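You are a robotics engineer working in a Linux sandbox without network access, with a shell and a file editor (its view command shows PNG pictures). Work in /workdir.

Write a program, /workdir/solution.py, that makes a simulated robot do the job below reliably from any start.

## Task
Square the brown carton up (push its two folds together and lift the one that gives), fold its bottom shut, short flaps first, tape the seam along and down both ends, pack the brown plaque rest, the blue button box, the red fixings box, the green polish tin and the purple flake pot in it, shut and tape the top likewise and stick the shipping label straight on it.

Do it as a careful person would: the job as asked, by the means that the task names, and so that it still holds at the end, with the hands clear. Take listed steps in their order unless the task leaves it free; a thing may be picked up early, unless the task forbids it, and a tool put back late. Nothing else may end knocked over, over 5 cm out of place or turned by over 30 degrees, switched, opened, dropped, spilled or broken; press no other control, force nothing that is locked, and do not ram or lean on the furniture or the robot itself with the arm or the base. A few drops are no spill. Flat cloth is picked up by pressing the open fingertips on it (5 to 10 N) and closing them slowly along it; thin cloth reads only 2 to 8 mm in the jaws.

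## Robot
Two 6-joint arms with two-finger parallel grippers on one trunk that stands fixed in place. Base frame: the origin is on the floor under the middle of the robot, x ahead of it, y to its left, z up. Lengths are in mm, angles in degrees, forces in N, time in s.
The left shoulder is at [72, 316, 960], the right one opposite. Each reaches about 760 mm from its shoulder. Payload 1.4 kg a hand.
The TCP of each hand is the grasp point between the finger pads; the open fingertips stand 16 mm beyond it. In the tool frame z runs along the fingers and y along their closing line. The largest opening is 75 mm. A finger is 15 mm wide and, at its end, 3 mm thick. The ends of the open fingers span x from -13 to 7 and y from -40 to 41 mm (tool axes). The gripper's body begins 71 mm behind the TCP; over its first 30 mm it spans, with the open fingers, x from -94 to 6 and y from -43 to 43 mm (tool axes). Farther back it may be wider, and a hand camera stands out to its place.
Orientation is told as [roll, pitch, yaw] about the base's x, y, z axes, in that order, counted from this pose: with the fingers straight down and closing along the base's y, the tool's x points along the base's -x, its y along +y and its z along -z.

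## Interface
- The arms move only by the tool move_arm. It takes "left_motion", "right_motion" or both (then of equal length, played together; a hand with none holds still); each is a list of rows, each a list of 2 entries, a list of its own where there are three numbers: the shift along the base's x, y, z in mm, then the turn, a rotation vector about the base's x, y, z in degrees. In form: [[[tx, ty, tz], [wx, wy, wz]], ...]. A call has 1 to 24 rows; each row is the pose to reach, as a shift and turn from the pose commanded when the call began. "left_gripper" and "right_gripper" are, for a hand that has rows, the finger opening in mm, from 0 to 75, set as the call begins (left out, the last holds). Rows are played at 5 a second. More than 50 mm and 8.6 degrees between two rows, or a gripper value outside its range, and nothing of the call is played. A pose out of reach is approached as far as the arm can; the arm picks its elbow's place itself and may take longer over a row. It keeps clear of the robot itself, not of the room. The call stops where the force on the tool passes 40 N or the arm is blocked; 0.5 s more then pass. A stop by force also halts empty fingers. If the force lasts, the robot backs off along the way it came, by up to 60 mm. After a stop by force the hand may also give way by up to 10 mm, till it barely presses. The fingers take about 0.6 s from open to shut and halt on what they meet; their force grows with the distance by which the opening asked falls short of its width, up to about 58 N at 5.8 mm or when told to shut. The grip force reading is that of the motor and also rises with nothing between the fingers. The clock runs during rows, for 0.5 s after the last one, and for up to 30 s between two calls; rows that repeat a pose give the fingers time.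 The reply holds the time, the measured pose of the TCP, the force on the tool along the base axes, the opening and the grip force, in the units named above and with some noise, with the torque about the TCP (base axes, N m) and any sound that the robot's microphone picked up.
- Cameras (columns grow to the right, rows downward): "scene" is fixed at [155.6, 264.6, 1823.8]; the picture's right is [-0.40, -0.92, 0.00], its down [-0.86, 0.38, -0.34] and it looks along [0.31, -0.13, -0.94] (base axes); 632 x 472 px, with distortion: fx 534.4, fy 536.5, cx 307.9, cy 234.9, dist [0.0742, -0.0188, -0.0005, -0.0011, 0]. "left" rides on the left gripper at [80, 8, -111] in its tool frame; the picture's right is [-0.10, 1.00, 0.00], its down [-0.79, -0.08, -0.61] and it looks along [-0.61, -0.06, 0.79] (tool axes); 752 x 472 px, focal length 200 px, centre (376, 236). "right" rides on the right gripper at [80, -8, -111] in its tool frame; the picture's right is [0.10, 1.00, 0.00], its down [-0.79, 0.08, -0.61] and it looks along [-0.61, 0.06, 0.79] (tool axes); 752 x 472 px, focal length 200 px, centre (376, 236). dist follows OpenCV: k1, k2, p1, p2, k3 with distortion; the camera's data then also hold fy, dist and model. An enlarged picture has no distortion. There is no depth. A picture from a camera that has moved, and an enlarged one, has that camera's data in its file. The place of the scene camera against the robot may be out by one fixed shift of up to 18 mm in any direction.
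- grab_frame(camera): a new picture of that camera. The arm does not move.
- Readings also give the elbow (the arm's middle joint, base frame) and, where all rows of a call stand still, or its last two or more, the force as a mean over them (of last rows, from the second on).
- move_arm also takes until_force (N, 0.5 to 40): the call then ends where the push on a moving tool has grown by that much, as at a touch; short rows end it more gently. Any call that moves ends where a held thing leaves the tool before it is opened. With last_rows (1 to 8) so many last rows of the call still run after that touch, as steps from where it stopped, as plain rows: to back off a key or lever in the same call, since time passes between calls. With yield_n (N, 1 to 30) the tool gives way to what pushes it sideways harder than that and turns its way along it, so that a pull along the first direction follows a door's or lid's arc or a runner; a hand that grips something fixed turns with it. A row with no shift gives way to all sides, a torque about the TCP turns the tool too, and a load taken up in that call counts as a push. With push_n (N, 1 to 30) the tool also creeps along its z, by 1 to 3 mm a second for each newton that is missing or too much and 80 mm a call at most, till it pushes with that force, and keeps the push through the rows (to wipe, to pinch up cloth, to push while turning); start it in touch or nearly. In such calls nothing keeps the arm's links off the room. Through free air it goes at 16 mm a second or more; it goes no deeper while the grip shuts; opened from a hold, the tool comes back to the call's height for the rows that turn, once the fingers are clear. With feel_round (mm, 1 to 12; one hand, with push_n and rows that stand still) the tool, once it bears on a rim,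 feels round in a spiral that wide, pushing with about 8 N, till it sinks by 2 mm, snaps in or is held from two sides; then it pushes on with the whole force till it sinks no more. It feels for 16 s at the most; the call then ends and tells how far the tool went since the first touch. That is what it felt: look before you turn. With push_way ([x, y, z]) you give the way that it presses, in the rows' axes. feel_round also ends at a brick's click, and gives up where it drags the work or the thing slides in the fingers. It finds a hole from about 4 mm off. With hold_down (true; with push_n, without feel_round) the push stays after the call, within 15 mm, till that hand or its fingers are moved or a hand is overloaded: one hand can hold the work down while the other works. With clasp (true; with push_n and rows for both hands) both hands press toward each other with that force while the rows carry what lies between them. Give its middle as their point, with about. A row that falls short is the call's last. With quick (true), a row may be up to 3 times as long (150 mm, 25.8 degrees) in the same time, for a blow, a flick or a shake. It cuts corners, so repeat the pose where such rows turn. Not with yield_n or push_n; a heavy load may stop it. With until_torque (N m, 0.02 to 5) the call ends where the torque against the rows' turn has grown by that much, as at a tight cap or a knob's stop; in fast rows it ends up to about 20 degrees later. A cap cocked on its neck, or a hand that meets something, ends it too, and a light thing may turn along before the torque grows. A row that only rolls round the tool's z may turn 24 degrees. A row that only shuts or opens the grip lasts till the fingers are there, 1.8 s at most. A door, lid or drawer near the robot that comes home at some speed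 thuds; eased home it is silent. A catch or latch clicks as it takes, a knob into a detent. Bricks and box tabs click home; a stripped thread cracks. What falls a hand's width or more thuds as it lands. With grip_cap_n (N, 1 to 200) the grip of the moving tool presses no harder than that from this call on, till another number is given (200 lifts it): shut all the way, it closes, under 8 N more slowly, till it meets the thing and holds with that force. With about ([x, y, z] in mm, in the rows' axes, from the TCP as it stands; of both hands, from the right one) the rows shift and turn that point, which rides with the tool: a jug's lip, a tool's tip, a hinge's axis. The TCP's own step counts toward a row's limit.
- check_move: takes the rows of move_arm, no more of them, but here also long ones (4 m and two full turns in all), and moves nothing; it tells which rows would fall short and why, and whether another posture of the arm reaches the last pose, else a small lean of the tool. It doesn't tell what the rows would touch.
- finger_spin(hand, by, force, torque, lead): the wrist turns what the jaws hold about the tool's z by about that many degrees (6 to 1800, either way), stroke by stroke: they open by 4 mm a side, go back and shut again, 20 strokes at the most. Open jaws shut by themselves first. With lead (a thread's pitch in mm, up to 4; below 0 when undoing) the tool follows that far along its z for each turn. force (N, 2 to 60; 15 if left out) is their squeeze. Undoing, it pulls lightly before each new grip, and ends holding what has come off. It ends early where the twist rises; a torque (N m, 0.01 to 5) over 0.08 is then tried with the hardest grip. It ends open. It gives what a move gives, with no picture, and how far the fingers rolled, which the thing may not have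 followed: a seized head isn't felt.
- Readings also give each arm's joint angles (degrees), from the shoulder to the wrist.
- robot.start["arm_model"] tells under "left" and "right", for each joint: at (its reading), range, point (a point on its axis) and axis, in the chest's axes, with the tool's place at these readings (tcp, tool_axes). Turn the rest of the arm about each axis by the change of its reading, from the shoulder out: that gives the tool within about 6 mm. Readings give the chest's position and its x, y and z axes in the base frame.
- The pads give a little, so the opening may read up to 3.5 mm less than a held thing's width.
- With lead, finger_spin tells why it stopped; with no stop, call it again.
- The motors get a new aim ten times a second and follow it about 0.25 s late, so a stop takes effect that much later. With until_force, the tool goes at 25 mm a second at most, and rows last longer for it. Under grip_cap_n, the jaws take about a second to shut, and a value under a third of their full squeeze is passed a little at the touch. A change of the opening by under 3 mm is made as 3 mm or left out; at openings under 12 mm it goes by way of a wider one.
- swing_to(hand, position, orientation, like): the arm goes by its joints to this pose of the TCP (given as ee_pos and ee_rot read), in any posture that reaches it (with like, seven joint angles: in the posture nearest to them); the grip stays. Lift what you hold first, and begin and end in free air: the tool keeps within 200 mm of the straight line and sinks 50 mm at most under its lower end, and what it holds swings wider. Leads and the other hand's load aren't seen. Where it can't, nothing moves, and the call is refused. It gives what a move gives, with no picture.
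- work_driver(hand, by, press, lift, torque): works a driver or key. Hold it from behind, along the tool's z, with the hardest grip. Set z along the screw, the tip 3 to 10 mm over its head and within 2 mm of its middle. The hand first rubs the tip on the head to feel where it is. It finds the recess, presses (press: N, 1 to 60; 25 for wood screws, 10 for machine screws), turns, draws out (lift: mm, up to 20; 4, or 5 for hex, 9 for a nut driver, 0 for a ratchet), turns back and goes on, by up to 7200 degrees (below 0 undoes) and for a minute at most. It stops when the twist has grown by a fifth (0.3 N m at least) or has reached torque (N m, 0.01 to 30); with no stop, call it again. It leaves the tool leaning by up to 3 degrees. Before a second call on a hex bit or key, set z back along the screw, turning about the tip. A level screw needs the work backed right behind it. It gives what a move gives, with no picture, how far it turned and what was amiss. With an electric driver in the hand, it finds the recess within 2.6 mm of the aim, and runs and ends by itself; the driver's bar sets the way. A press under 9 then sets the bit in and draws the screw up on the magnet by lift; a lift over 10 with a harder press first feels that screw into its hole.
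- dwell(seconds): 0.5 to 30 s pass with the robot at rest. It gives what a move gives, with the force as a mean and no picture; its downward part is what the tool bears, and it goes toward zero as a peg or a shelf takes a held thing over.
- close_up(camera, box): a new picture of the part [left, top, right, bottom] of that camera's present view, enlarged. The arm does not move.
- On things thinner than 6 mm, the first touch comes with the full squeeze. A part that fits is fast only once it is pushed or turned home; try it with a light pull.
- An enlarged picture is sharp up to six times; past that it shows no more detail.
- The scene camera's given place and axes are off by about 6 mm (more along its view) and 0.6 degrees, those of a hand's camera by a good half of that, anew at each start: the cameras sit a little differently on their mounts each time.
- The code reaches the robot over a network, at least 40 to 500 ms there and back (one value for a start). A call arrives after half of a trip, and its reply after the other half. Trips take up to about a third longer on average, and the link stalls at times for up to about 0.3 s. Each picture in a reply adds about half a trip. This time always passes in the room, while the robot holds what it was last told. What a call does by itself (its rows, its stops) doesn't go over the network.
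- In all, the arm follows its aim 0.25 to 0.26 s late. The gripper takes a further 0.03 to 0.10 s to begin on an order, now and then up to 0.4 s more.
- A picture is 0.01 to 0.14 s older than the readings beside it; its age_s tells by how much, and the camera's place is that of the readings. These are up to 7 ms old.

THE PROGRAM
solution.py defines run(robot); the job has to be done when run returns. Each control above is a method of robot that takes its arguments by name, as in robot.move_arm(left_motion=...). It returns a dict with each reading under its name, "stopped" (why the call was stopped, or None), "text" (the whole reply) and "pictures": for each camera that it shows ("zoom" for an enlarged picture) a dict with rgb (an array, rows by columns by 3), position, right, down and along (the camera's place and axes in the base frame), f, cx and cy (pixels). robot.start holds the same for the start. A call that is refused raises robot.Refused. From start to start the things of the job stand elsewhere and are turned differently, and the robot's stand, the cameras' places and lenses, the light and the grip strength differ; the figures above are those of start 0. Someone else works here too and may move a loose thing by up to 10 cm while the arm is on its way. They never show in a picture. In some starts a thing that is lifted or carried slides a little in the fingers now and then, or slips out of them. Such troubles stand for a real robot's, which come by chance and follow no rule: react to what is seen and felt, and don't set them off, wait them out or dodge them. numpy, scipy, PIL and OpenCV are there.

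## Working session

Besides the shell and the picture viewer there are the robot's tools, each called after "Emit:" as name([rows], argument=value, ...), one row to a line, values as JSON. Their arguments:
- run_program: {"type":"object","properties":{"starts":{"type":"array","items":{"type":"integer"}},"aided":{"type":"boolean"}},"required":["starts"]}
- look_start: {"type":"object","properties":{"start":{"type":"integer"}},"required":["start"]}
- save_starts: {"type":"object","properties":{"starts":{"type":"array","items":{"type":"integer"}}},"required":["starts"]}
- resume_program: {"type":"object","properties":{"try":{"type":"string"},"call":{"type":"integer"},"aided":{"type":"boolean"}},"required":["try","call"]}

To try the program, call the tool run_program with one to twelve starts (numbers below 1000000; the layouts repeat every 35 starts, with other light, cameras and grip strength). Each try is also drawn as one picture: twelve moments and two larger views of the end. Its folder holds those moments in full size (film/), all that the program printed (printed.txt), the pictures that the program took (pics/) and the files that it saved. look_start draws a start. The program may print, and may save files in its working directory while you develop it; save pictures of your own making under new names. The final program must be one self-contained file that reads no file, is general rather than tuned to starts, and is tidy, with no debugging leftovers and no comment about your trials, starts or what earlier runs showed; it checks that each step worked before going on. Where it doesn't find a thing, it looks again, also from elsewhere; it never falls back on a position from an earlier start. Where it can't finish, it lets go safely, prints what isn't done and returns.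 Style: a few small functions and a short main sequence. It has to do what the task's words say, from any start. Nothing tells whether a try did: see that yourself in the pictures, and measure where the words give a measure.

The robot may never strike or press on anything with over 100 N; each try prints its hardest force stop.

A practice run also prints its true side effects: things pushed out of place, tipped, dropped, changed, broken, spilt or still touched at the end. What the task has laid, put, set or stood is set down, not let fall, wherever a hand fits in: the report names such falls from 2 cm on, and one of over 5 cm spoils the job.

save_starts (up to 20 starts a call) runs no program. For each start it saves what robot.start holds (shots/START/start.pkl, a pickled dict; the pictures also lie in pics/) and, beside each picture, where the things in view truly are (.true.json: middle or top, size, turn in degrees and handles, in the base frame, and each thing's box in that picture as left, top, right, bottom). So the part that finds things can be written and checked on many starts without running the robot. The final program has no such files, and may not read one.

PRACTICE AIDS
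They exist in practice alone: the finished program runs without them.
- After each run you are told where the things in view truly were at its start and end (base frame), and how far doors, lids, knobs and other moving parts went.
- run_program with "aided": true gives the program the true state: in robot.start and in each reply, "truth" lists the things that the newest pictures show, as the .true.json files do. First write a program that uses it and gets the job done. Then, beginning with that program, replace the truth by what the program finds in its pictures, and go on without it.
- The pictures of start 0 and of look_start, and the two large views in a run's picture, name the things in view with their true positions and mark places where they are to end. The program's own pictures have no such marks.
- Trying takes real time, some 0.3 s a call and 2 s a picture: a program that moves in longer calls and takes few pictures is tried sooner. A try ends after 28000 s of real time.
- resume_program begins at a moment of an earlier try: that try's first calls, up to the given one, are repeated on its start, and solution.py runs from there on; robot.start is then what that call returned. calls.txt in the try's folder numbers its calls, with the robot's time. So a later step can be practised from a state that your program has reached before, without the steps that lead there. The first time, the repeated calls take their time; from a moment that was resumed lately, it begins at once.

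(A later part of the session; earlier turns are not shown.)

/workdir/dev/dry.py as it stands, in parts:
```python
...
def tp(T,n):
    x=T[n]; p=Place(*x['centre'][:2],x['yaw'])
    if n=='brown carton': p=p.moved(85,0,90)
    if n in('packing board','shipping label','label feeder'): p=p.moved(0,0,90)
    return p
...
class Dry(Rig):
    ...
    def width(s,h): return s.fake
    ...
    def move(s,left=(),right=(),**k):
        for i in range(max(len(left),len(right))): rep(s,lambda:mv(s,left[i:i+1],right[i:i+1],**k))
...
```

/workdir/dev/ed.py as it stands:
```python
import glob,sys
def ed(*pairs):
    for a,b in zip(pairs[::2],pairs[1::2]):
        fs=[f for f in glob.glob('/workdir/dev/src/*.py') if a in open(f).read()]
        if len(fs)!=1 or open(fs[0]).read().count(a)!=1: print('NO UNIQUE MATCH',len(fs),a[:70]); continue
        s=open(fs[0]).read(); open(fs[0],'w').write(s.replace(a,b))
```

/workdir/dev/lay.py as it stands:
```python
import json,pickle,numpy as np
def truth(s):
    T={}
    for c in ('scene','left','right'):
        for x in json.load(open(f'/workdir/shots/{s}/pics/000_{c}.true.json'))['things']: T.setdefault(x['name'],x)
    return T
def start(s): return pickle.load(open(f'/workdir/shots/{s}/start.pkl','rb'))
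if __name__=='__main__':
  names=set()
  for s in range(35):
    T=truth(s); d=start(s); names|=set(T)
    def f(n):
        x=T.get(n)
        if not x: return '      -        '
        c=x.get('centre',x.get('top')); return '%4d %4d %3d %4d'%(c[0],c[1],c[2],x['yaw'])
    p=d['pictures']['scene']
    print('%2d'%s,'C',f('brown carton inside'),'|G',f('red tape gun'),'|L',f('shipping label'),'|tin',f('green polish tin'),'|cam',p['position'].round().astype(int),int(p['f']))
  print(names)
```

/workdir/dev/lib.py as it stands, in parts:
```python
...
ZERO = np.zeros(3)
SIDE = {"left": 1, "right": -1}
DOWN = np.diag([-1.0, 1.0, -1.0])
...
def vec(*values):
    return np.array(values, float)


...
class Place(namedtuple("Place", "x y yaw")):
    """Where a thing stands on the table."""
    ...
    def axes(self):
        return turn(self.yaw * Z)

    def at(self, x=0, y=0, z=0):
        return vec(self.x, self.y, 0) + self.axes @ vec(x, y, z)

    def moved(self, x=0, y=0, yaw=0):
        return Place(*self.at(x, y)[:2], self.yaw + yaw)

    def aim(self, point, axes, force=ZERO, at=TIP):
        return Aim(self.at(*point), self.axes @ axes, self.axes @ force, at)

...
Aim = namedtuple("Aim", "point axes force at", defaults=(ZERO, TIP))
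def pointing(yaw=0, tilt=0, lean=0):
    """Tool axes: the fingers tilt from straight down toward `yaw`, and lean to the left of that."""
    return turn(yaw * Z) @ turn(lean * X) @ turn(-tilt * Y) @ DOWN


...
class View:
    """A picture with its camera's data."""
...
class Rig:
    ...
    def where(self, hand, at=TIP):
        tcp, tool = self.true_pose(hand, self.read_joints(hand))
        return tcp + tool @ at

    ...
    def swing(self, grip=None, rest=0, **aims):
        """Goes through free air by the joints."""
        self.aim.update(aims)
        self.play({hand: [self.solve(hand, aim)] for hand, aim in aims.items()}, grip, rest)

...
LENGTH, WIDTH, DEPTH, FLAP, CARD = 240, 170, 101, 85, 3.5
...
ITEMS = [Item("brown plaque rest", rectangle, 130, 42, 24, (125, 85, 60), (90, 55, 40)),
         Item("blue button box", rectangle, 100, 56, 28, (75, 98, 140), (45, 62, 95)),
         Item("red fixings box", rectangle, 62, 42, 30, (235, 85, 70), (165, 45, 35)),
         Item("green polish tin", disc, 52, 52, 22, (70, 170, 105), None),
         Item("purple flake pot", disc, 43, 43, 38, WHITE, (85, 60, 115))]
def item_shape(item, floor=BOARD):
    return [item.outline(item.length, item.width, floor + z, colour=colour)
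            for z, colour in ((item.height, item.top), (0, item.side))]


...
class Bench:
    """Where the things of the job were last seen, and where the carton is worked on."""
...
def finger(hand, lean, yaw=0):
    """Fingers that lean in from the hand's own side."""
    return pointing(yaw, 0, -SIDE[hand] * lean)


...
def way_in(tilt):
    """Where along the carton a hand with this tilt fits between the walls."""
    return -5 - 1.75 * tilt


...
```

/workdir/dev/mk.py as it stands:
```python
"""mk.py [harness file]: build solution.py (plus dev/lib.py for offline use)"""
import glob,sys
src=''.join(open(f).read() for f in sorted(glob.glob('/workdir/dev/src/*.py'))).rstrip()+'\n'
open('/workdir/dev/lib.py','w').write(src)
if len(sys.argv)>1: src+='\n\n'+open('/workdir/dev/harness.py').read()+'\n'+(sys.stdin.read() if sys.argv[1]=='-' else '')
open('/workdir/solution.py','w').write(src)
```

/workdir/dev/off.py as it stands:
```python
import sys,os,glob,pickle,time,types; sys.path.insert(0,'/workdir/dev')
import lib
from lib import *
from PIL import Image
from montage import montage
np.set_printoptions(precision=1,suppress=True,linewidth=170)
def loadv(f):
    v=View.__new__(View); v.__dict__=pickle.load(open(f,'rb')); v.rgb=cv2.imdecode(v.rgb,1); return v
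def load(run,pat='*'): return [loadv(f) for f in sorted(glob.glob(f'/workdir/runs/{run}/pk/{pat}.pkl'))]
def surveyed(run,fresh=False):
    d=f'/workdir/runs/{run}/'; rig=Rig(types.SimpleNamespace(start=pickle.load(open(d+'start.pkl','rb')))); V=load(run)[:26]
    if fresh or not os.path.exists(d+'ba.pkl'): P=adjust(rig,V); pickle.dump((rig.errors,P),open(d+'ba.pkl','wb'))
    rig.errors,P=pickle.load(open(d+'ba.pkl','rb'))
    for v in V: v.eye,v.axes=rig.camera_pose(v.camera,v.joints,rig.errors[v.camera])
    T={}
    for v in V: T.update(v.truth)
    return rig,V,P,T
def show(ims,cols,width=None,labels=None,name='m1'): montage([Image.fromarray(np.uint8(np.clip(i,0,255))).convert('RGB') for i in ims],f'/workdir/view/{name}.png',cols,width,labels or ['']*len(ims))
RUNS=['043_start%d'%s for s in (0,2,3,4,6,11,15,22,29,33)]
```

```bash
cd /workdir/dev; python dry.py 5 drag label longB tapeB; python dry.py 15 label; python dry.py 14 'e brow'; python dry.py 33 'put brow' label | tail -7; python dry.py 18 prise | head -3;  python dry.py 3 prise | head -3; python - <<E
from dry import *
for n in (14,19,18,3):
    T=lay.truth(n); print(n,[tuple(tp(T,i.name)) for i in ITEMS])
print(tp(lay.truth(5),'brown carton'))
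E
```

```text
5 drag r [ 249. -111.   25.] q [ 43.  17. 134.  24.  99.  65.] lean 0 gap -10 r:plate pt19
5 drag r [ 249. -111.   10.] q [ 43.  20. 135.  20.  99.  65.] lean 0 gap -14 r:plate pt18
5 drag r [ 385. -164.   10.] q [ 22.  33. 113.  24.  94.  22.] lean 0 gap -6 r:plate pt18
5 longB r [ 443. -200.  245.] q [ -6.  39.  64.  83.  34. -16.] lean -12 gap 177 l:plate pt19
5 longB r [ 433. -156.  245.] q [ -0.  40.  63.  83.  33. -13.] lean -10 gap 183 l:plate pt19
5 longB r [ 430. -141.  245.] q [  2.  41.  63.  83.  33. -12.] lean -5 gap 189 l:plate pt19
5 longB r [ 425. -120.  242.] q [  5.  42.  61.  83.  32. -10.] lean -4 gap 189 l:plate pt19
5 longB r [ 416. -162.  262.] q [ -1.  34.  69.  83.  33. -13.] lean -8 gap 192 r:roll pt12
5 longB r [ 320. -345.  290.] q [-24. -10. 100.  78.  56. -71.] lean -8 gap 201 r:plate pt21
5 tapeB r [ 555. -196.  250.] q [-9. 24. 73. 83. 12. 41.] lean -12 gap 191 r:plate pt12
5 tapeB r [566. -19. 230.] q [11. 31. 69. 44. 13. 85.] lean -8 gap 302 r:feeder pt22
5 tapeB r [ 507. -207.  250.] q [-11.  13.  87.  83.  14.  37.] lean -13 gap 179 l:plate pt12
5 label r [ 223. -492.   96.] q [-88.  13. 146.  14.  33.   8.] lean 0 gap -11 r:plate pt19
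5 label r [ 260. -494.   96.] q [-79.  12. 149.  -1.  35.  23.] lean 0 gap -11 r:plate pt18
5 label r [ 260. -494.   96.] q [-79.  12. 149.  -1.  35.  23.] lean 0 gap 1 r:plate pt18
5 label r [ 260. -494.  105.] q [-79.  10. 148.   2.  35.  23.] lean 0 gap 6 r:plate pt19
5 label r [ 263. -494.  125.] q [-78.   5. 147.   7.  35.  24.] lean 0 gap 6 r:plate pt19
5 label r [ 347. -114.  130.] q [ 39.  -4. 171. -46. 114. 103.] lean -4 gap 50 r:plate pt18
5 label r [ 303. -124.  170.] q [ 47. -36. 171. -10. 122. 108.] lean -5 gap 49 r:plate pt19
15 label r [ 216. -482.   96.] q [-89.  14. 145.  21.  33.  -0.] lean 0 gap -13 r:plate pt19
15 label r [ 253. -482.   96.] q [-80.  12. 148.   6.  34.  16.] lean 0 gap -13 r:plate pt19
15 label r [ 253. -482.   96.] q [-80.  12. 148.   6.  34.  16.] lean 0 gap -6 r:plate pt19
15 label r [ 253. -482.  105.] q [-80.  10. 148.   8.  34.  16.] lean 0 gap -6 r:plate pt19
15 label r [ 256. -482.  125.] q [-79.   5. 146.  13.  34.  18.] lean 0 gap 0 r:plate pt19
15 label r [ 347. -114.  130.] q [ 39.  -4. 171. -46. 114. 103.] lean -4 gap 50 r:plate pt18
15 label r [ 303. -124.  170.] q [ 47. -36. 171. -10. 122. 108.] lean -5 gap 49 r:plate pt19
14 take brow l [433. 152. 109.] q [ 22.  24. 101.  34.  90.   0.] lean 0 gap -7 l:carton pt7
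14 take brow l [433. 152.  54.] q [ 22.  29. 107.  23.  90.   0.] lean 0 gap -16 l:carton pt10
14 take brow l [433. 152.  39.] q [ 22.  31. 108.  20.  90.   0.] lean 0 gap -22 l:carton pt24
14 take brow l [326. 194.  39.] q [ 22.  11. 138.  10.  90.  -0.] lean 0 gap -19 l:carton pt11
14 take brow l [326. 194.  54.] q [ 22.   8. 137.  14.  90.  -0.] lean 0 gap -14 l:carton pt10
14 take brow l [377. 174. 230.] q [22. 25. 71. 83. 90.  0.] lean 0 gap -12 l:carton pt8
14 take brow l [326. 194.  82.] q [ 18.  -1. 141.  14.  88.  12.] lean 0 gap 5 l:carton pt8
14 take brow l [326. 194.  22.] q [ 18.  11. 147.  -4.  88.  12.] lean 0 gap -1 l:carton pt10
33 put brow l [320. 349. 500.] q [-27. -17.  65.  83.  56. -53.] lean -32 gap 248 l:plate pt19
33 put brow l [448.  19.  12.] q [ 36.  46.  90.  26.  78. -54.] lean 0 gap 6 l:wall0 pt23
33 put brow l [448.  91.  12.] q [ 35.  48.  86.  39.  94. -55.] lean 0 gap -8 l:wall0 pt23
33 put brow l [448.  91.  12.] q [ 35.  48.  86.  39.  94. -55.] lean 0 gap -8 l:wall0 pt23
33 put brow l [448.  91.  57.] q [ 35.  43.  83.  47.  94. -55.] lean 0 gap 4 l:wall0 pt0
33 label r [ 276. -392.   96.] q [-66.  -3. 168. -14.  38.  34.] lean 0 gap 1 r:plate pt18
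33 label r [ 313. -390.   96.] q [-54.   2. 168. -29.  44.  49.] lean 0 gap 1 r:plate pt18
18 prise l [410. 278.   5.] q [ -9.  46.  97.  41.  62. -10.] lean 0 gap 6 l:brown pla pt1
18 prise l [410. 267.   1.] q [-8. 46. 98. 39. 62. -9.] lean 0 gap 2 l:brown pla pt1
18 prise l [410. 267.   1.] q [-8. 46. 98. 39. 62. -9.] lean 0 gap 2 l:brown pla pt1
3 prise r [ 410. -269.    4.] q [  5.  42. 100.  38.  90.   5.] lean 0 gap 2 r:roll pt7
14 [(433.0, 152.0, 172.0), (513.0, 383.0, 172.0), (416.0, 311.0, 172.0), (483.0, 220.0, 172.0), (520.0, 293.0, 172.0)]
19 [(364.0, 461.0, 33.0), (458.0, 236.0, 33.0), (483.0, 353.0, 33.0), (372.0, 377.0, 33.0), (393.0, 298.0, 33.0)]
18 [(525.0, 314.0, -174.0), (544.0, 557.0, -174.0), (468.0, 463.0, -174.0), (557.0, 393.0, -174.0), (573.0, 472.0, -174.0)]
3 [(475.0, 249.0, 179.0), (526.0, 488.0, 179.0), (439.0, 405.0, 179.0), (517.0, 323.0, 179.0), (544.0, 399.0, 179.0)]
Place(x=np.float64(322.7878540784117), y=np.float64(-1.2429125434574217), yaw=-23.0)
```

```bash
cd /workdir/dev; python - <<'E'
from ed import ed
ed("410, 440), max(edge + 220, -15), 0)","410, 440), max(edge + 220, min(nearest - 240, 0)), 0)",
"        self.spot = Place","        nearest = min(place.at(*corner)[1] for item, place in self.items.items() for corner in item_shape(item)[0][0])\n        self.spot = Place",
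"(-25, 130 * SIDE[hand], height), pointing(0, 10)","(0, 130 * SIDE[hand], height), place.axes.T @ DOWN",
"floor + DEPTH + 2), finger(hand, 58)","floor + DEPTH + 2), finger(hand, 58, 12 * SIDE[hand])",
'finger("left", 58), vec(against','finger("left", 58, 5), vec(against',
"def roller(x, z, slope, force=ZERO, y=0):\n        return seam.aim((x, y, top + z)","def roller(x, z, slope, force=ZERO, place=seam):\n        return place.aim((x, 0, top + z)",
"    rig.swing(right=roller(110, 60, 45, y=-170))\n    rig.move(right=[roller(wall + 25, 40, 50)])","    beside = roller(110, 45, 48, place=seam.moved(0, -170, -20))\n    rig.swing(right=beside)\n    rig.move(right=[roller(wall + 20, 40, 60)])",
"[roller(-100, 60, 50), roller(60, 60, 45, y=-170)]","[roller(-80, 45, 50), beside]",
"(way_in(0) - way_in(1)), 0)","(way_in(0) - way_in(1)), 6)")
E
cat > harness.py <<'E'
import sys,os,pickle,time,traceback,copy
np.set_printoptions(precision=1,suppress=True,linewidth=170)
sys.stdout=open('log.txt','w',buffering=1)
H=dict(n=0,truth={},fresh={},t0=time.time(),seen={})
_call=Rig.call; _look=Rig.look; _best=best_fit; _locate=locate
def call(s,c,**k):
    H['n']+=1; r=_call(s,c,**k); H['t']=s.reply.get('time',0)
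    notes=[l[:170] for l in r.get('text','').split('\n') if not l.startswith(('left_','right_','time','chest')) and 'joints allow' not in l and 'stops so far' not in l] if c not in('grab_frame','close_up') else []
    if notes: print('  NOTE',H['n'],notes)
    if c in('move_arm','dwell'): print('    .',H['n'],'t%.0f'%H['t'],[f.name+':%d'%f.lineno for f in traceback.extract_stack() if f.name not in('call','play','move','both','swing','grip','wait','roll')][-1],*['%s %s e%s F%s w%.0f'%(h[0],s.where(h,s.aim[h].at).round().astype(int),(s.where(h,s.aim[h].at)-s.aim[h].point).round().astype(int),np.round(s.reply[h+'_wrist_force']).astype(int),s.width(h)) for h in SIDE if h+'_motion' in k])
    if r.get('truth') and c in('grab_frame','close_up'): H['fresh']={x['name'].replace('brown carton ','').replace('brown carton','carton'):x for x in r['truth']}; H['truth'].update(H['fresh']); H['seen'].update(H['fresh'])
    return r
def look(s,cam,points=None):
    v=_look(s,cam,points); v.n=H['n']; v.truth=H['fresh']; os.makedirs('pk',exist_ok=True)
    d=dict(v.__dict__); d['rgb']=cv2.imencode('.png',d['rgb'])[1]; pickle.dump(d,open('pk/%03d_%s.pkl'%(H['n'],cam),'wb')); return v
def locate(rig,name,*a,**k): H['name']=name; H['seen']={}; return _locate(rig,name,*a,**k)
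def best_fit(views,shapes,guess,reach,twist):
    t=time.process_time(); r=_best(views,shapes,guess,reach,twist); T=H['seen']; out=''
    pickle.dump(([v.n for v in views],shapes,tuple(guess),reach,twist,r[0],tuple(r[1]),r[2],H['name']),open('pk/%03d.fit'%H['n'],'wb'))
    if H['name']=='carton' and T:
        for a,b in (('left wall','right wall'),('carton','back wall')):
            if a in T and b in T: out=' true %s'%((vec(*T[a]['centre'])+T[b]['centre'])/2).astype(int)
        if 'carton' in T: out+=' yaw %d tilt %d'%(T['carton']['yaw'],T['carton']['tilt'])
        out+=' '+' '.join('%s%d'%(''.join(w[0] for w in n.split()[:2]),x['now']) for n,x in sorted(T.items()) if 'now' in x and n not in('left wall','back wall'))
    else: out=''.join(' true %s yaw %s tilt %s'%(x.get('centre'),x['yaw'],x.get('tilt')) for n,x in T.items() if H['name'] in n and 'feeder' not in n)
    print('SEE',H['n'],'t%.0f'%H['t'],H['name'],r[0],vec(*r[1]),'off',vec(*r[1])-guess,'s%.2f cpu%.0f'%(r[2],time.process_time()-t)+out); return r
Rig.call=call; Rig.look=look
def keep(rig,bench,label):
    d={k:v for k,v in rig.__dict__.items() if k not in('robot','reply','wide')}; d['aim']={h:tuple(a) for h,a in rig.aim.items()}; d['wide']={c:v.__dict__ for c,v in rig.wide.items()}
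    b={k:tuple(v) for k,v in bench.__dict__.items() if isinstance(v,Place)}
    pickle.dump((d,b,[tuple(p) for p in bench.items.values()],{k:v for k,v in rig.reply.items() if k!='pictures'}),open('state_%d.pkl'%H['n'],'wb')); print('==',H['n'],'t%.0f'%H['t'],'real %.0f'%(time.time()-H['t0']),label)
def resumed(robot,run,n):
    d,b,items,reply=pickle.load(open(f'/workdir/runs/{run}/state_{n}.pkl','rb')); rig=Rig.__new__(Rig); rig.__dict__=d; rig.robot=robot; rig.reply=reply; H['n']=n; H['t']=reply['time']
    rig.aim={h:Aim(*a) for h,a in d['aim'].items()}
    for c,x in list(d['wide'].items()): rig.wide[c]=View.__new__(View); rig.wide[c].__dict__=x
    bench=Bench.__new__(Bench); bench.__dict__={k:Place(*v) for k,v in b.items()}; bench.items={i:Place(*p) for i,p in zip(ITEMS,items)}; return rig,bench
def kept(f):
    def g(rig,bench,*a,**k): keep(rig,bench,f.__name__); return f(rig,bench,*a,**k)
    return g
for _n in 'turn_over bring fold_short_flaps fold_long_flaps take_gun return_gun take_item'.split(): globals()[_n]=kept(globals()[_n])
STEPS=[(a,kept(f)) for a,f in STEPS]
def rest_of(rig,bench,first,last=99):
    for _,f in STEPS[first:last]: f(rig,bench)
    keep(rig,bench,'end')
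E
python mk.py - <<'E'
E
cat ../L; python dry.py 14 tapeB longB 'e brow' 'put brow' 'put blue' prise overbend
```

```text
#!/bin/bash
# ./L [grep pattern]: logs of the last run
n=$(ls /workdir/runs | tail -1 | cut -c1-3)
for d in $(ls -dv /workdir/runs/${n}_*); do echo "## $(basename $d)"; grep -E "${1:-.}" $d/log.txt; done; date +%T
14 prise l [410. 137.   1.] q [ 11.  45. 101.  28.  62.  13.] lean 0 gap 5 l:brown pla pt1
14 prise l [410. 137.   1.] q [ 11.  45. 101.  28.  62.  13.] lean 0 gap 5 l:brown pla pt1
14 prise l [410. 137.   1.] q [ 11.  45. 101.  28.  62.  13.] lean 0 gap 5 l:brown pla pt1
14 prise l [410. 137.   1.] q [ 11.  45. 101.  28.  62.  13.] lean 0 gap 5 l:brown pla pt1
14 prise l [410. 137.   1.] q [ 11.  45. 101.  28.  62.  13.] lean 0 gap 5 l:brown pla pt1
14 prise l [410. 137.   1.] q [ 11.  45. 101.  28.  62.  13.] lean 0 gap 5 l:brown pla pt1
14 prise l [410. 137.   1.] q [ 11.  45. 101.  28.  62.  13.] lean 0 gap 5 l:brown pla pt1
14 prise l [410. 137.   1.] q [ 11.  45. 101.  28.  62.  13.] lean 0 gap 5 l:brown pla pt1
14 prise l [410. 137.   1.] q [ 11.  45. 101.  28.  62.  13.] lean 0 gap 5 l:brown pla pt1
14 prise l [410. 136.   8.] q [ 11.  44. 101.  29.  62.  13.] lean 0 gap 7 l:brown pla pt1
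14 prise l [410. 137.   1.] q [ 11.  45. 101.  28.  62.  13.] lean 0 gap 5 l:brown pla pt1
14 prise l [410. 137.   1.] q [ 11.  45. 101.  28.  62.  13.] lean 0 gap 5 l:brown pla pt1
14 prise l [410. 137.   1.] q [ 11.  45. 101.  28.  62.  13.] lean 0 gap 5 l:brown pla pt1
14 overbend l [410. 137.   1.] q [ 11.  45. 101.  28.  62.  13.] lean 0 gap 5 l:brown pla pt1
14 overbend l [410. 137.   1.] q [ 11.  45. 101.  28.  62.  13.] lean 0 gap 5 l:brown pla pt1
14 put brow l [ 423. -135.  237.] q [ 51.  45.  44.  57.  83. -39.] lean -13 gap 113 l:wall1 pt7
14 put brow l [ 423. -135.  112.] q [ 51.  58.  44.  54.  83. -39.] lean -10 gap 40 l:wall1 pt13
14 put brow l [448. -63.  12.] q [ 47.  69.  44.  56.  91. -44.] lean -1 gap 1 l:wall2 pt15
14 put brow l [448. -63.  12.] q [ 47.  69.  44.  56.  91. -44.] lean 0 gap 4 l:wall0 pt0
14 put brow l [448. -63.  57.] q [ 47.  64.  44.  60.  91. -44.] lean -2 gap 5 l:wall0 pt0
14 put brow l [423. -63. 237.] q [ 49.  43.  44.  70.  92. -43.] lean -13 gap 38 l:wall1 pt7
14 put blue l [320. 195. 500.] q [ 13. -11.  57.  83.  70. -25.] lean -19 gap 237 l:plate pt19
14 put blue l [ 402. -144.  237.] q [ 50.  44.  44.  58.  74. -35.] lean -12 gap 98 l:wall1 pt7
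14 put blue l [ 402. -144.  112.] q [ 50.  58.  44.  56.  74. -37.] lean -10 gap 25 l:wall1 pt7
14 put blue l [386. -81.  12.] q [ 51.  68.  45.  61.  86. -39.] lean 0 gap 6 l:wall2 pt19
14 put blue l [386. -81.  12.] q [ 51.  68.  45.  61.  86. -39.] lean 0 gap 4 l:wall1 pt9
14 put blue l [386. -81.  57.] q [ 51.  64.  44.  66.  86. -39.] lean -1 gap 3 l:wall1 pt9
14 put blue l [402. -81. 112.] q [ 50.  57.  44.  67.  86. -40.] lean -6 gap 8 l:wall1 pt7
14 put blue l [402. -81. 237.] q [ 50.  42.  44.  70.  87. -41.] lean -18 gap 17 l:wall1 pt7
```

Emit:
run_program(starts=[29,6,33], aided=true)

```text
start 29: the program crashed; ended at 249 s after 95 calls; force stops 0; side effects: none; picture: runs/044_start29/film.png
truly, at the start (base frame, mm): brown carton middle [428.0, 80.0, 742.0], turned -85.0 degrees; brown plaque rest middle [417.0, 469.0, 767.0], turned 58.0 degrees; brown carton inside top [383.0, 76.0, 828.0], turned -85.0 degrees; blue button box middle [598.0, 305.0, 769.0], turned 58.0 degrees; red fixings box middle [570.0, 422.0, 770.0], turned 58.0 degrees; green polish tin middle [460.0, 396.0, 766.0], turned 58.0 degrees; purple flake pot middle [512.0, 334.0, 774.0], turned 58.0 degrees; shipping label middle [463.0, -480.0, 830.0], turned -92.0 degrees; label feeder middle [489.0, -481.0, 792.0], turned -92.0 degrees; packing board middle [510.0, -410.0, 747.0], turned -92.0 degrees; red tape gun middle [511.0, -325.0, 784.0], turned -2.0 degrees; brown carton right bottom flap middle [357.0, -133.0, 745.0], turned to -0.0 degrees (shut 90.0, open 0.0); brown carton back bottom flap middle [350.0, -98.0, 752.0], turned to 0.0 degrees (shut 90.0, open 0.0); brown carton right wall middle [447.0, -125.0, 745.0], turned to 2.0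 degrees (shut 90.0, open 0.0); brown carton back wall middle [444.0, -89.0, 752.0], turned to 178.0 degrees (shut 90.0, open 0.0); order board middle [522.0, 392.0, 747.0], turned 58.0 degrees
truly, at the end (base frame, mm): brown carton middle [451.0, 78.0, 742.0], turned -100.0 degrees; brown plaque rest middle [417.0, 469.0, 767.0], turned 58.0 degrees; brown carton inside top [407.0, 86.0, 828.0], turned -100.0 degrees; blue button box middle [598.0, 305.0, 769.0], turned 58.0 degrees; red fixings box middle [570.0, 422.0, 770.0], turned 58.0 degrees; green polish tin middle [460.0, 396.0, 766.0], turned 58.0 degrees; purple flake pot middle [512.0, 334.0, 774.0], turned 58.0 degrees; shipping label middle [463.0, -480.0, 830.0], turned -92.0 degrees; brown carton left bottom flap middle [376.0, 169.0, 817.0], turned to -0.0 degrees (shut 90.0, open 0.0); brown carton left wall middle [464.0, 153.0, 817.0], turned to 57.7 degrees (shut 90.0, open 0.0); brown carton back bottom flap middle [343.0, 5.0, 889.0], turned to 0.0 degrees (shut 90.0, open 0.0); brown carton back wall middle [435.0, -11.0, 889.0], turned to 122.3 degrees (shut 90.0, open 0.0); brown carton right wall middle [422.0, -87.0, 815.0], turned to 57.7 degrees (shut 90.0, open 0.0); brown carton left top flap middle [553.0, 137.0, 816.0], turned to 0.6 degrees (shut 90.0, open 0.0); brown carton right bottom flap middle [334.0, -71.0, 814.0], turned to 0.0 degrees (shut 90.0, open 0.0); red tape gun middle [511.0, -325.0, 784.0], turned -2.0 degrees
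truly, parts that move: brown carton right bottom flap turns from 90 (shut) to 0 (open) degrees: -0 at the start, -0 to -0 on the way, 0 at the end; brown carton back bottom flap turns from 90 (shut) to 0 (open) degrees: 0 at the start, 0 to 0 on the way, 0 at the end; brown carton right wall turns from 90 (shut) to 0 (open) degrees: 2 at the start, 2 to 135 on the way, 57.7 at the end; brown carton back wall turns from 90 (shut) to 0 (open) degrees: 178 at the start, 45 to 178 on the way, 122.3 at the end; brown carton left top flap turns from 90 (shut) to 0 (open) degrees: 0 at the start, 0 to 0.6 on the way, 0.6 at the end; brown carton left wall turns from 90 (shut) to 0 (open) degrees: 2 at the start, 2 to 118.1 on the way, 57.7 at the end; brown carton right top flap turns from 90 (shut) to 0 (open) degrees: -0 at the start, -0 to -0 on the way, -0 at the end; brown carton left bottom flap turns from 90 (shut) to 0 (open) degrees: 0 at the start, 0 to 0 on the way, -0 at the end
Traceback (most recent call last):
  File "solution.py", line 1146, in run
    step(rig, bench)
    ~~~~^^^^^^^^^^^^
  File "solution.py", line 1186, in g
    def g(rig,bench,*a,**k): keep(rig,bench,f.__name__); return f(rig,bench,*a,**k)
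                                                                ~^^^^^^^^^^^^^^^^^^
  File "solution.py", line 862, in stand_bottom_up
    turn_over(rig, bench, SHEARS[90], standing(BOTTOM_UP), (0, 138), (50, 136))
    ~~~~~~~~~^^^^^^^^^^^^^^^^^^^^^^^^^^^^^^^^^^^^^^^^^^^^^^^^^^^^^^^^^^^^^^^^^^
  File "solution.py", line 1186, in g
    def g(rig,bench,*a,**k): keep(rig,bench,f.__name__); return f(rig,bench,*a,**k)
                                                                ~^^^^^^^^^^^^^^^^^^
  File "solution.py", line 856, in turn_over
    if see_carton(rig, bench, {False: before, True: after}, bench.spot):
       ~~~~~~~~~~^^^^^^^^^^^^^^^^^^^^^^^^^^^^^^^^^^^^^^^^^^^^^^^^^^^^^^
  File "solution.py", line 718, in see_carton
    state, bench.carton = locate(rig, "carton", shapes, guess)
                          ~~~~~~^^^^^^^^^^^^^^^^^^^^^^^^^^^^^^
  File "solution.py", line 1164, in locate
    def locate(rig,name,*a,**k): H['name']=name; H['seen']={}; return _locate(rig,name,*a,**k)
                                                                      ~~~~~~~^^^^^^^^^^^^^^^^^
  File "solution.py", line 681, in locate
    raise Failed(f"the {name} is not to be seen")
<run_path>.Failed: the carton is not to be seen

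start 6: the program crashed; ended at 276 s after 102 calls; force stops 0; side effects: none; picture: runs/044_start6/film.png
truly, at the start (base frame, mm): brown carton middle [512.0, 27.0, 742.0], turned -89.0 degrees; brown plaque rest middle [486.0, 492.0, 767.0], turned 43.0 degrees; brown carton inside top [467.0, 27.0, 828.0], turned -89.0 degrees; blue button box middle [619.0, 287.0, 769.0], turned 43.0 degrees; red fixings box middle [622.0, 407.0, 770.0], turned 43.0 degrees; green polish tin middle [509.0, 410.0, 766.0], turned 43.0 degrees; purple flake pot middle [544.0, 337.0, 774.0], turned 43.0 degrees; shipping label middle [494.0, -530.0, 830.0], turned -92.0 degrees; label feeder middle [520.0, -531.0, 792.0], turned -92.0 degrees; red tape gun middle [544.0, -374.0, 784.0], turned -2.0 degrees; packing board middle [542.0, -460.0, 747.0], turned -92.0 degrees; brown carton right bottom flap middle [426.0, -179.0, 745.0], turned to -0.0 degrees (shut 90.0, open 0.0); brown carton back bottom flap middle [421.0, -144.0, 752.0], turned to 0.0 degrees (shut 90.0, open 0.0); brown carton back wall middle [515.0, -143.0, 752.0], turned to 178.0 degrees (shut 90.0, open 0.0); order board middle [569.0, 391.0, 747.0], turned 43.0 degrees
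truly, at the end (base frame, mm): brown carton middle [429.0, 87.0, 742.0], turned -97.0 degrees; brown plaque rest middle [486.0, 492.0, 767.0], turned 43.0 degrees; brown carton inside top [385.0, 93.0, 828.0], turned -97.0 degrees; blue button box middle [619.0, 287.0, 769.0], turned 43.0 degrees; red fixings box middle [622.0, 407.0, 770.0], turned 43.0 degrees; green polish tin middle [509.0, 410.0, 766.0], turned 43.0 degrees; purple flake pot middle [544.0, 337.0, 774.0], turned 43.0 degrees; shipping label middle [494.0, -530.0, 830.0], turned -92.0 degrees; brown carton left bottom flap middle [349.0, 168.0, 812.0], turned to -0.0 degrees (shut 90.0, open 0.0); brown carton left wall middle [438.0, 157.0, 812.0], turned to 52.4 degrees (shut 90.0, open 0.0); brown carton back bottom flap middle [323.0, -3.0, 880.0], turned to 0.1 degrees (shut 90.0, open 0.0); brown carton left top flap middle [527.0, 145.0, 812.0], turned to -0.0 degrees (shut 90.0, open 0.0); brown carton right wall middle [407.0, -85.0, 810.0], turned to 52.4 degrees (shut 90.0, open 0.0); brown carton back wall middle [416.0, -15.0, 880.0], turned to 127.6 degrees (shut 90.0, open 0.0); brown carton right bottom flap middle [318.0, -73.0, 810.0], turned to 0.1 degrees (shut 90.0, open 0.0); red tape gun middle [544.0, -374.0, 784.0], turned -2.0 degrees
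truly, parts that move: brown carton right bottom flap turns from 90 (shut) to 0 (open) degrees: -0 at the start, -0 to 0.1 on the way, 0.1 at the end; brown carton back bottom flap turns from 90 (shut) to 0 (open) degrees: 0 at the start, 0 to 0.1 on the way, 0.1 at the end; brown carton back wall turns from 90 (shut) to 0 (open) degrees: 178 at the start, 45 to 178 on the way, 127.6 at the end; brown carton back top flap turns from 90 (shut) to 0 (open) degrees: 0 at the start, 0 to 0.1 on the way, 0.1 at the end; brown carton right wall turns from 90 (shut) to 0 (open) degrees: 2 at the start, 2 to 135 on the way, 52.4 at the end; brown carton left bottom flap turns from 90 (shut) to 0 (open) degrees: 0 at the start, 0 to 0 on the way, -0 at the end; brown carton left wall turns from 90 (shut) to 0 (open) degrees: 2 at the start, 2 to 114.7 on the way, 52.4 at the end; brown carton front bottom flap turns from 90 (shut) to 0 (open) degrees: 0 at the start, 0 to 0.2 on the way, 0.1 at the end
Traceback (most recent call last):
  File "solution.py", line 1146, in run
    step(rig, bench)
    ~~~~^^^^^^^^^^^^
  File "solution.py", line 1186, in g
    def g(rig,bench,*a,**k): keep(rig,bench,f.__name__); return f(rig,bench,*a,**k)
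                                                                ~^^^^^^^^^^^^^^^^^^
  File "solution.py", line 862, in stand_bottom_up
    turn_over(rig, bench, SHEARS[90], standing(BOTTOM_UP), (0, 138), (50, 136))
    ~~~~~~~~~^^^^^^^^^^^^^^^^^^^^^^^^^^^^^^^^^^^^^^^^^^^^^^^^^^^^^^^^^^^^^^^^^^
  File "solution.py", line 1186, in g
    def g(rig,bench,*a,**k): keep(rig,bench,f.__name__); return f(rig,bench,*a,**k)
                                                                ~^^^^^^^^^^^^^^^^^^
  File "solution.py", line 856, in turn_over
    if see_carton(rig, bench, {False: before, True: after}, bench.spot):
       ~~~~~~~~~~^^^^^^^^^^^^^^^^^^^^^^^^^^^^^^^^^^^^^^^^^^^^^^^^^^^^^^
  File "solution.py", line 718, in see_carton
    state, bench.carton = locate(rig, "carton", shapes, guess)
                          ~~~~~~^^^^^^^^^^^^^^^^^^^^^^^^^^^^^^
  File "solution.py", line 1164, in locate
    def locate(rig,name,*a,**k): H['name']=name; H['seen']={}; return _locate(rig,name,*a,**k)
                                                                      ~~~~~~~^^^^^^^^^^^^^^^^^
  File "solution.py", line 681, in locate
    raise Failed(f"the {name} is not to be seen")
<run_path>.Failed: the carton is not to be seen

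start 33: the program crashed; ended at 125 s after 53 calls; force stops 1, the hardest at 40 N; side effects: carton is still touched; carton back is still touched; carton left is still touched; picture: runs/044_start33/film.png
truly, at the start (base frame, mm): brown carton middle [342.0, 144.0, 742.0], turned -66.0 degrees; brown plaque rest middle [574.0, 560.0, 767.0], turned -54.0 degrees; brown carton inside top [302.0, 126.0, 828.0], turned -66.0 degrees; blue button box middle [353.0, 456.0, 769.0], turned -54.0 degrees; red fixings box middle [472.0, 436.0, 770.0], turned -54.0 degrees; green polish tin middle [490.0, 548.0, 766.0], turned -54.0 degrees; purple flake pot middle [413.0, 523.0, 774.0], turned -54.0 degrees; shipping label middle [354.0, -387.0, 830.0], turned -86.0 degrees; brown carton front bottom flap middle [257.0, 106.0, 742.0], turned to 0.0 degrees (shut 90.0, open 0.0); brown carton left bottom flap middle [246.0, 140.0, 749.0], turned to 0.0 degrees (shut 90.0, open 0.0); brown carton back bottom flap middle [325.0, -49.0, 752.0], turned to 0.0 degrees (shut 90.0, open 0.0); brown carton left wall middle [328.0, 176.0, 749.0], turned to 2.0 degrees (shut 90.0, open 0.0); brown carton back wall middle [411.0, -12.0, 752.0], turned to 178.0 degrees (shut 90.0, open 0.0); order board middle [463.0, 492.0, 747.0], turned -54.0 degrees; brown carton front top flap middle [428.0, 182.0, 742.0], turned to 0.0 degrees (shut 90.0, open 0.0); brown carton left top flap middle [411.0, 212.0, 749.0], turned to 0.0 degrees (shut 90.0, open 0.0)
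truly, at the end (base frame, mm): brown carton middle [397.0, 166.0, 743.0], turned -88.0 degrees; brown plaque rest middle [574.0, 560.0, 767.0], turned -54.0 degrees; brown carton inside top [352.0, 165.0, 830.0], turned -88.0 degrees; blue button box middle [353.0, 456.0, 769.0], turned -54.0 degrees; red fixings box middle [472.0, 436.0, 770.0], turned -54.0 degrees; green polish tin middle [490.0, 548.0, 766.0], turned -54.0 degrees; purple flake pot middle [413.0, 523.0, 774.0], turned -54.0 degrees; shipping label middle [354.0, -387.0, 830.0], turned -86.0 degrees; brown carton right wall middle [405.0, -39.0, 755.0], turned to 6.7 degrees (shut 90.0, open 0.0); brown carton left wall middle [395.0, 202.0, 756.0], turned to 6.7 degrees (shut 90.0, open 0.0); red tape gun middle [386.0, -227.0, 784.0], turned 4.0 degrees; brown carton left bottom flap middle [305.0, 198.0, 756.0], turned to 0.0 degrees (shut 90.0, open 0.0); brown carton back wall middle [404.0, -3.0, 768.0], turned to 173.3 degrees (shut 90.0, open 0.0); brown carton right top flap middle [495.0, -35.0, 755.0], turned to 0.0 degrees (shut 90.0, open 0.0); brown carton right bottom flap middle [315.0, -42.0, 755.0], turned to 0.0 degrees (shut 90.0, open 0.0); brown carton left top flap middle [485.0, 205.0, 756.0], turned to 0.0 degrees (shut 90.0, open 0.0)
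truly, parts that move: brown carton front bottom flap turns from 90 (shut) to 0 (open) degrees: 0 at the start, 0 to 0.1 on the way, 0.1 at the end; brown carton left bottom flap turns from 90 (shut) to 0 (open) degrees: 0 at the start, 0 to 0 on the way, 0 at the end; brown carton back bottom flap turns from 90 (shut) to 0 (open) degrees: 0 at the start, 0 to 0 on the way, 0 at the end; brown carton left wall turns from 90 (shut) to 0 (open) degrees: 2 at the start, 2 to 6.7 on the way, 6.7 at the end; brown carton back wall turns from 90 (shut) to 0 (open) degrees: 178 at the start, 173.3 to 178 on the way, 173.3 at the end; brown carton front top flap turns from 90 (shut) to 0 (open) degrees: 0 at the start, 0 to 0.1 on the way, 0.1 at the end; brown carton left top flap turns from 90 (shut) to 0 (open) degrees: 0 at the start, 0 to 0 on the way, 0 at the end; brown carton right bottom flap turns from 90 (shut) to 0 (open) degrees: -0 at the start, -0 to -0 on the way, 0 at the end
Traceback (most recent call last):
  File "solution.py", line 1146, in run
    step(rig, bench)
    ~~~~^^^^^^^^^^^^
  File "solution.py", line 1186, in g
    def g(rig,bench,*a,**k): keep(rig,bench,f.__name__); return f(rig,bench,*a,**k)
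                                                                ~^^^^^^^^^^^^^^^^^^
  File "solution.py", line 795, in square_up
    prise(rig, bench.carton)
    ~~~~~^^^^^^^^^^^^^^^^^^^
  File "solution.py", line 754, in prise
    rig.both(at_fold, [(2, 0, 11, 4), (2,), (2, 8), (5, 16), (6, 26), (8, 26)], step=12)
    ~~~~~~~~^^^^^^^^^^^^^^^^^^^^^^^^^^^^^^^^^^^^^^^^^^^^^^^^^^^^^^^^^^^^^^^^^^^^^^^^^^^^
  File "solution.py", line 307, in both
    self.move(*([aim(hand, *stage) for stage in stages] for hand in SIDE), **options)
    ~~~~~~~~~^^^^^^^^^^^^^^^^^^^^^^^^^^^^^^^^^^^^^^^^^^^^^^^^^^^^^^^^^^^^^^^^^^^^^^^^
  File "solution.py", line 303, in move
    self.play(paths, **options)
    ~~~~~~~~~^^^^^^^^^^^^^^^^^^
  File "solution.py", line 282, in play
    self.check(self.call("move_arm", **arguments))
    ~~~~~~~~~~^^^^^^^^^^^^^^^^^^^^^^^^^^^^^^^^^^^^
  File "solution.py", line 288, in check
    raise Stopped(reply["stopped"])
<run_path>.Stopped: stopped in row 8 (left hand): the force on the tool passed its limit at 40 N (the readings are from after the stop); the commanded pose is now the measured one
```

```bash
cd /workdir; wc -l dev/src/*; ./L 'SEE|==|NOTE' | cut -c1-200; grep '  \. ' runs/044_start29/log.txt | sed -n '12,40p' | cut -c1-170;  grep '  \. ' runs/044_start33/log.txt | tail -2
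```

```text
  366 dev/src/1_core.py
  142 dev/src/2_calib.py
  175 dev/src/3_vision.py
  313 dev/src/4_steps.py
  141 dev/src/5_pack.py
    9 dev/src/9_main.py
 1146 total
## 044_start6
== 40 t45 real 122 square_up
SEE 44 t78 carton 2 [520.5  19.    1.1] off [-6.2 -3.9  1.6] s1.08 cpu15 true [513 -58 747] yaw -89 tilt 0 bb0 lb0 rb0 rw2
SEE 51 t106 carton 2 [433.7  12.8  -2.6] off [23.7 -2.7 -2.6] s0.97 cpu14 true [417 -66 747] yaw -93 tilt 0 bb0 bt0 lb0 rb0 rt0 rw2
SEE 58 t130 carton 2 [428.6   9.2  -3.3] off [18.6 -6.3 -3.3] s1.05 cpu16 true [412 -67 747] yaw -93 tilt 0 bb0 bt0 lb0 rb0 rt0 rw2
SEE 65 t156 carton 2 [425.2   9.9  -2.3] off [15.2 -5.6 -2.3] s1.09 cpu14 true [410 -66 747] yaw -92 tilt 0 bb0 bt0 lb0 rb0 rt0 rw2
SEE 73 t186 carton 18 [426.9  12.1  -3.5] off [ 1.7  2.2 -1.2] s0.73 cpu15 true [410 -60 768] yaw -92 tilt 0 bb0 bt0 lb0 rb0 rt0 rw16
SEE 84 t226 carton 90 [408.3 -40.6  -0.9] off [ -1.7 -18.6  -0.9] s0.85 cpu16 true [395 -35 828] yaw -90 tilt 0 bb0 lb0 lt0 rb0 rt0 rw90
== 84 t226 real 410 stand_bottom_up
== 84 t226 real 410 turn_over
SEE 94 t263 carton False [419.6 -26.5  -8.6] off [ 9.6 -4.5 -8.6] s0.26 cpu2 true [422  36 811] yaw -97 tilt 0 bb0 fb0 lb0 lt0 rb0 rw52
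SEE 98 t268 carton False [326.8 -12.7  -7.9] off [-83.2   9.3  -7.9] s0.27 cpu5 true [422  36 811] yaw -97 tilt 0 bb0 fb0 lb0 lt0 rb0 rw52
SEE 102 t275 carton False [416.9 -33.   -8.7] off [  6.9 -11.   -8.7] s0.24 cpu17 true [422  36 811] yaw -97 tilt 0 bb0 fb0 lb0 lt0 rb0 rw52
## 044_start29
== 40 t45 real 121 square_up
SEE 44 t78 carton 2 [415.5  93.    7.3] off [-2.3 -0.6  0.7] s1.14 cpu14 yaw -85 tilt 0 bb0 fb0 lb0 rb0
SEE 51 t102 carton 2 [421.9  88.5   2.2] off [11.9  6.2  2.2] s1.33 cpu14 yaw -90 tilt 0 bb0 fb0 lb0 rb0
SEE 58 t127 carton 2 [421.9  86.4   0.5] off [11.9  4.1  0.5] s1.27 cpu16 true [431 -13 747] yaw -91 tilt 0 bb0 lb0 rb0 rw2
SEE 66 t159 carton 18 [423.   92.   -0.1] off [ 1.1  5.6 -0.6] s0.81 cpu14 true [430  -4 769] yaw -92 tilt 0 bb0 lb0 rb0 rw17
SEE 77 t199 carton 90 [407.7 -15.2  -0.9] off [ -2.3 -15.2  -0.9] s0.77 cpu16 true [413 -26 828] yaw -93 tilt 0 bb0 lb0 rb0 rt0 rw90
== 77 t199 real 366 stand_bottom_up
== 77 t199 real 366 turn_over
SEE 87 t236 carton False [437.1  58.6  -8.4] off [27.1 58.6 -8.4] s0.33 cpu2 true [443  33 815] yaw -100 tilt 0 bb0 lb0 lt0 rb0 rw57
SEE 91 t240 carton False [424.  121.7   1.4] off [ 14.  121.7   1.4] s0.26 cpu5 true [443  33 815] yaw -100 tilt 0 bb0 fb0 lb0 lt0 rb0 rw57
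SEE 95 t248 carton False [412.3 -74.4  91.2] off [  2.3 -74.4  91.2] s0.36 cpu17 true [443  33 815] yaw -100 tilt 0 bb0 fb0 lb0 lt0 rb0 rw57
## 044_start33
== 40 t45 real 119 square_up
SEE 44 t78 carton 2 [343.5 145.3  23.6] off [-0.6 -0.6  0.3] s1.25 cpu14 yaw -66 tilt 0 bb0 lt0 rb0
SEE 51 t104 carton 2 [398.7 165.5   3.1] off [-11.3  -3.4   3.1] s1.14 cpu14 yaw -87 tilt 0 fb0 lb0 rb0
  NOTE 53 ['stopped in row 8 (left hand): the force on the tool passed its limit at 40 N (the readings are from after the stop); the commanded pose is now the measured one']
10:40:35
    . 34 t45 stand_back:505 l [321 288 288] e[ 1 -2 -2] F[ 0  0 -2] w0 r [ 322 -288  290] e[2 2 0] F[ 0  0 -1] w0
    . 41 t78 stand_back:505 l [318 288 288] e[-2 -2 -2] F[0 2 0] w0 r [ 322 -287  291] e[2 3 1] F[2 0 2] w0
    . 45 t96 drag_flat:733 l [405 140  25] e[-5  2  0] F[0 0 2] w0 r [ 440 -119   30] e[-3  1  5] F[0 0 1] w0
    . 46 t98 drag_flat:734 l [409 131  12] e[-1  4 -4] F[ 0  0 -1] w0 r [ 415 -129   14] e[ 5  4 -2] F[2 0 0] w0
    . 47 t100 drag_flat:735 l [418 128 127] e[ 8  0 -3] F[ 1  0 -1] w0 r [ 414 -129  129] e[ 4  4 -1] F[ 1  0 -1] w0
    . 48 t102 stand_back:505 l [321 291 289] e[ 1  1 -1] F[2 0 1] w0 r [ 319 -292  291] e[-1 -2  1] F[1 0 1] w0
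    . 52 t121 drag_flat:733 l [418 131  26] e[-2 -2  1] F[0 1 2] w0 r [ 425 -129   25] e[-5 -3  0] F[-3 -1  1] w0
    . 53 t123 drag_flat:734 l [410 128  12] e[ 0  1 -4] F[ 0  0 -2] w0 r [ 414 -132   14] e[ 4  1 -2] F[ 4  2 -1] w0
    . 54 t124 drag_flat:735 l [416 125 126] e[ 6 -3 -4] F[ 1  0 -1] w0 r [ 413 -130  127] e[ 3  2 -3] F[ 0  0 -1] w0
    . 55 t127 stand_back:505 l [324 292 288] e[ 4  2 -2] F[2 1 1] w0 r [ 322 -292  288] e[ 2 -2 -2] F[ 2 -1  1] w0
    . 59 t147 prise:753 l [418 221  42] e[-3  2  1] F[-1  0  1] w0 r [ 422 -218   45] e[-2  1  5] F[0 0 2] w0
    . 60 t149 prise:754 l [413 194   2] e[ -8 -14   1] F[ 4 28  8] w0 r [ 421 -198   18] e[-4  9  0] F[  1 -28   1] w0
    . 61 t153 prise:755 l [418 206   4] e[-3 -1 -4] F[ 3  4 -3] w0 r [423 -80 151] e[ 0  0 -2] F[-3 -3  1] w0
    . 62 t156 prise:756 l [424 226 106] e[ 3  2 -5] F[ 1  0 -1] w0 r [ 430 -214  145] e[ 6  3 -3] F[ 0  0 -1] w0
    . 63 t159 stand_back:505 l [323 292 290] e[3 2 0] F[ 0 -1  1] w0 r [ 323 -291  290] e[ 3 -1  0] F[2 1 0] w0
    . 67 t176 overbend:767 r [ 322 -291  290] e[ 2 -1  0] F[2 0 0] w40
    . 68 t179 overbend:768 l [419 218   1] e[-4  4  0] F[0 0 1] w0 r [ 419 -149   61] e[-4 -1  2] F[-1  0  2] w40
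    . 69 t183 overbend:771 l [409 138  25] e[-1  3 -5] F[-1  0 -1] w0 r [409 -22 165] e[-1 16 -2] F[ 1  3 12] w41
    . 70 t186 overbend:773 l [416 302 160] e[ 6 -3  0] F[-4 -2  0] w0 r [408 -17 153] e[-2  7 -8] F[-2  2  6] w40
    . 71 t187 overbend:774 r [405  25 122] e[-5  0 -6] F[ 2 -5 23] w40
    . 72 t193 overbend:775
    . 73 t196 overbend:776 r [ 414 -177  219] e[ 4  0 -2] F[ 0  0 -1] w40
    . 74 t199 stand_back:505 l [316 288 290] e[-4 -2  0] F[3 1 1] w0 r [ 320 -292  291] e[ 0 -2  1] F[1 0 1] w40
    . 78 t221 tip_forward:815 l [407 135 132] e[-3  2 -6] F[0 1 1] w44 r [ 402 -163  134] e[-3  0 -4] F[ 0 -1  1] w44
    . 79 t222 tip_forward:816 l [406 105 136] e[-4 -3 -2] F[ 1 10 -1] w44 r [ 404 -133  138] e[-2  5  0] F[ -1 -10   2] w44
    . 80 t227 tip_forward:817 l [461 108 174] e[  1 -16   8] F[-4  1  1] w44 r [ 459 -111  167] e[-1 13  1] F[-3 -1  0] w44
    . 81 t228 tip_forward:819 l [458 106 149] e[ -2 -18  13] F[0 0 3] w44 r [ 458 -111  140] e[-2 13  4] F[-1 -1  0] w44
    . 82 t230 tip_forward:820 l [463 142 145] e[ 3 -2  1] F[-4  0  0] w44 r [ 463 -141  143] e[ 3  3 -1] F[-2  1 -1] w44
    . 83 t231 tip_forward:821 l [464 178 205] e[ 4  0 -1] F[4 1 0] w44 r [ 461 -173  206] e[1 5 0] F[ 2 -1  0] w44
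    . 52 t122 prise:753 l [387 298  45] e[-5  0  4] F[0 1 1] w0 r [ 409 -141   44] e[-6 -1  4] F[0 0 0] w0
    . 53 t124 prise:754 l [387 284   3] e[-5 -3  2] F[3 7 8] w0 r [ 411 -126   21] e[-3  1  3] F[ 1 -3  0] w0
```

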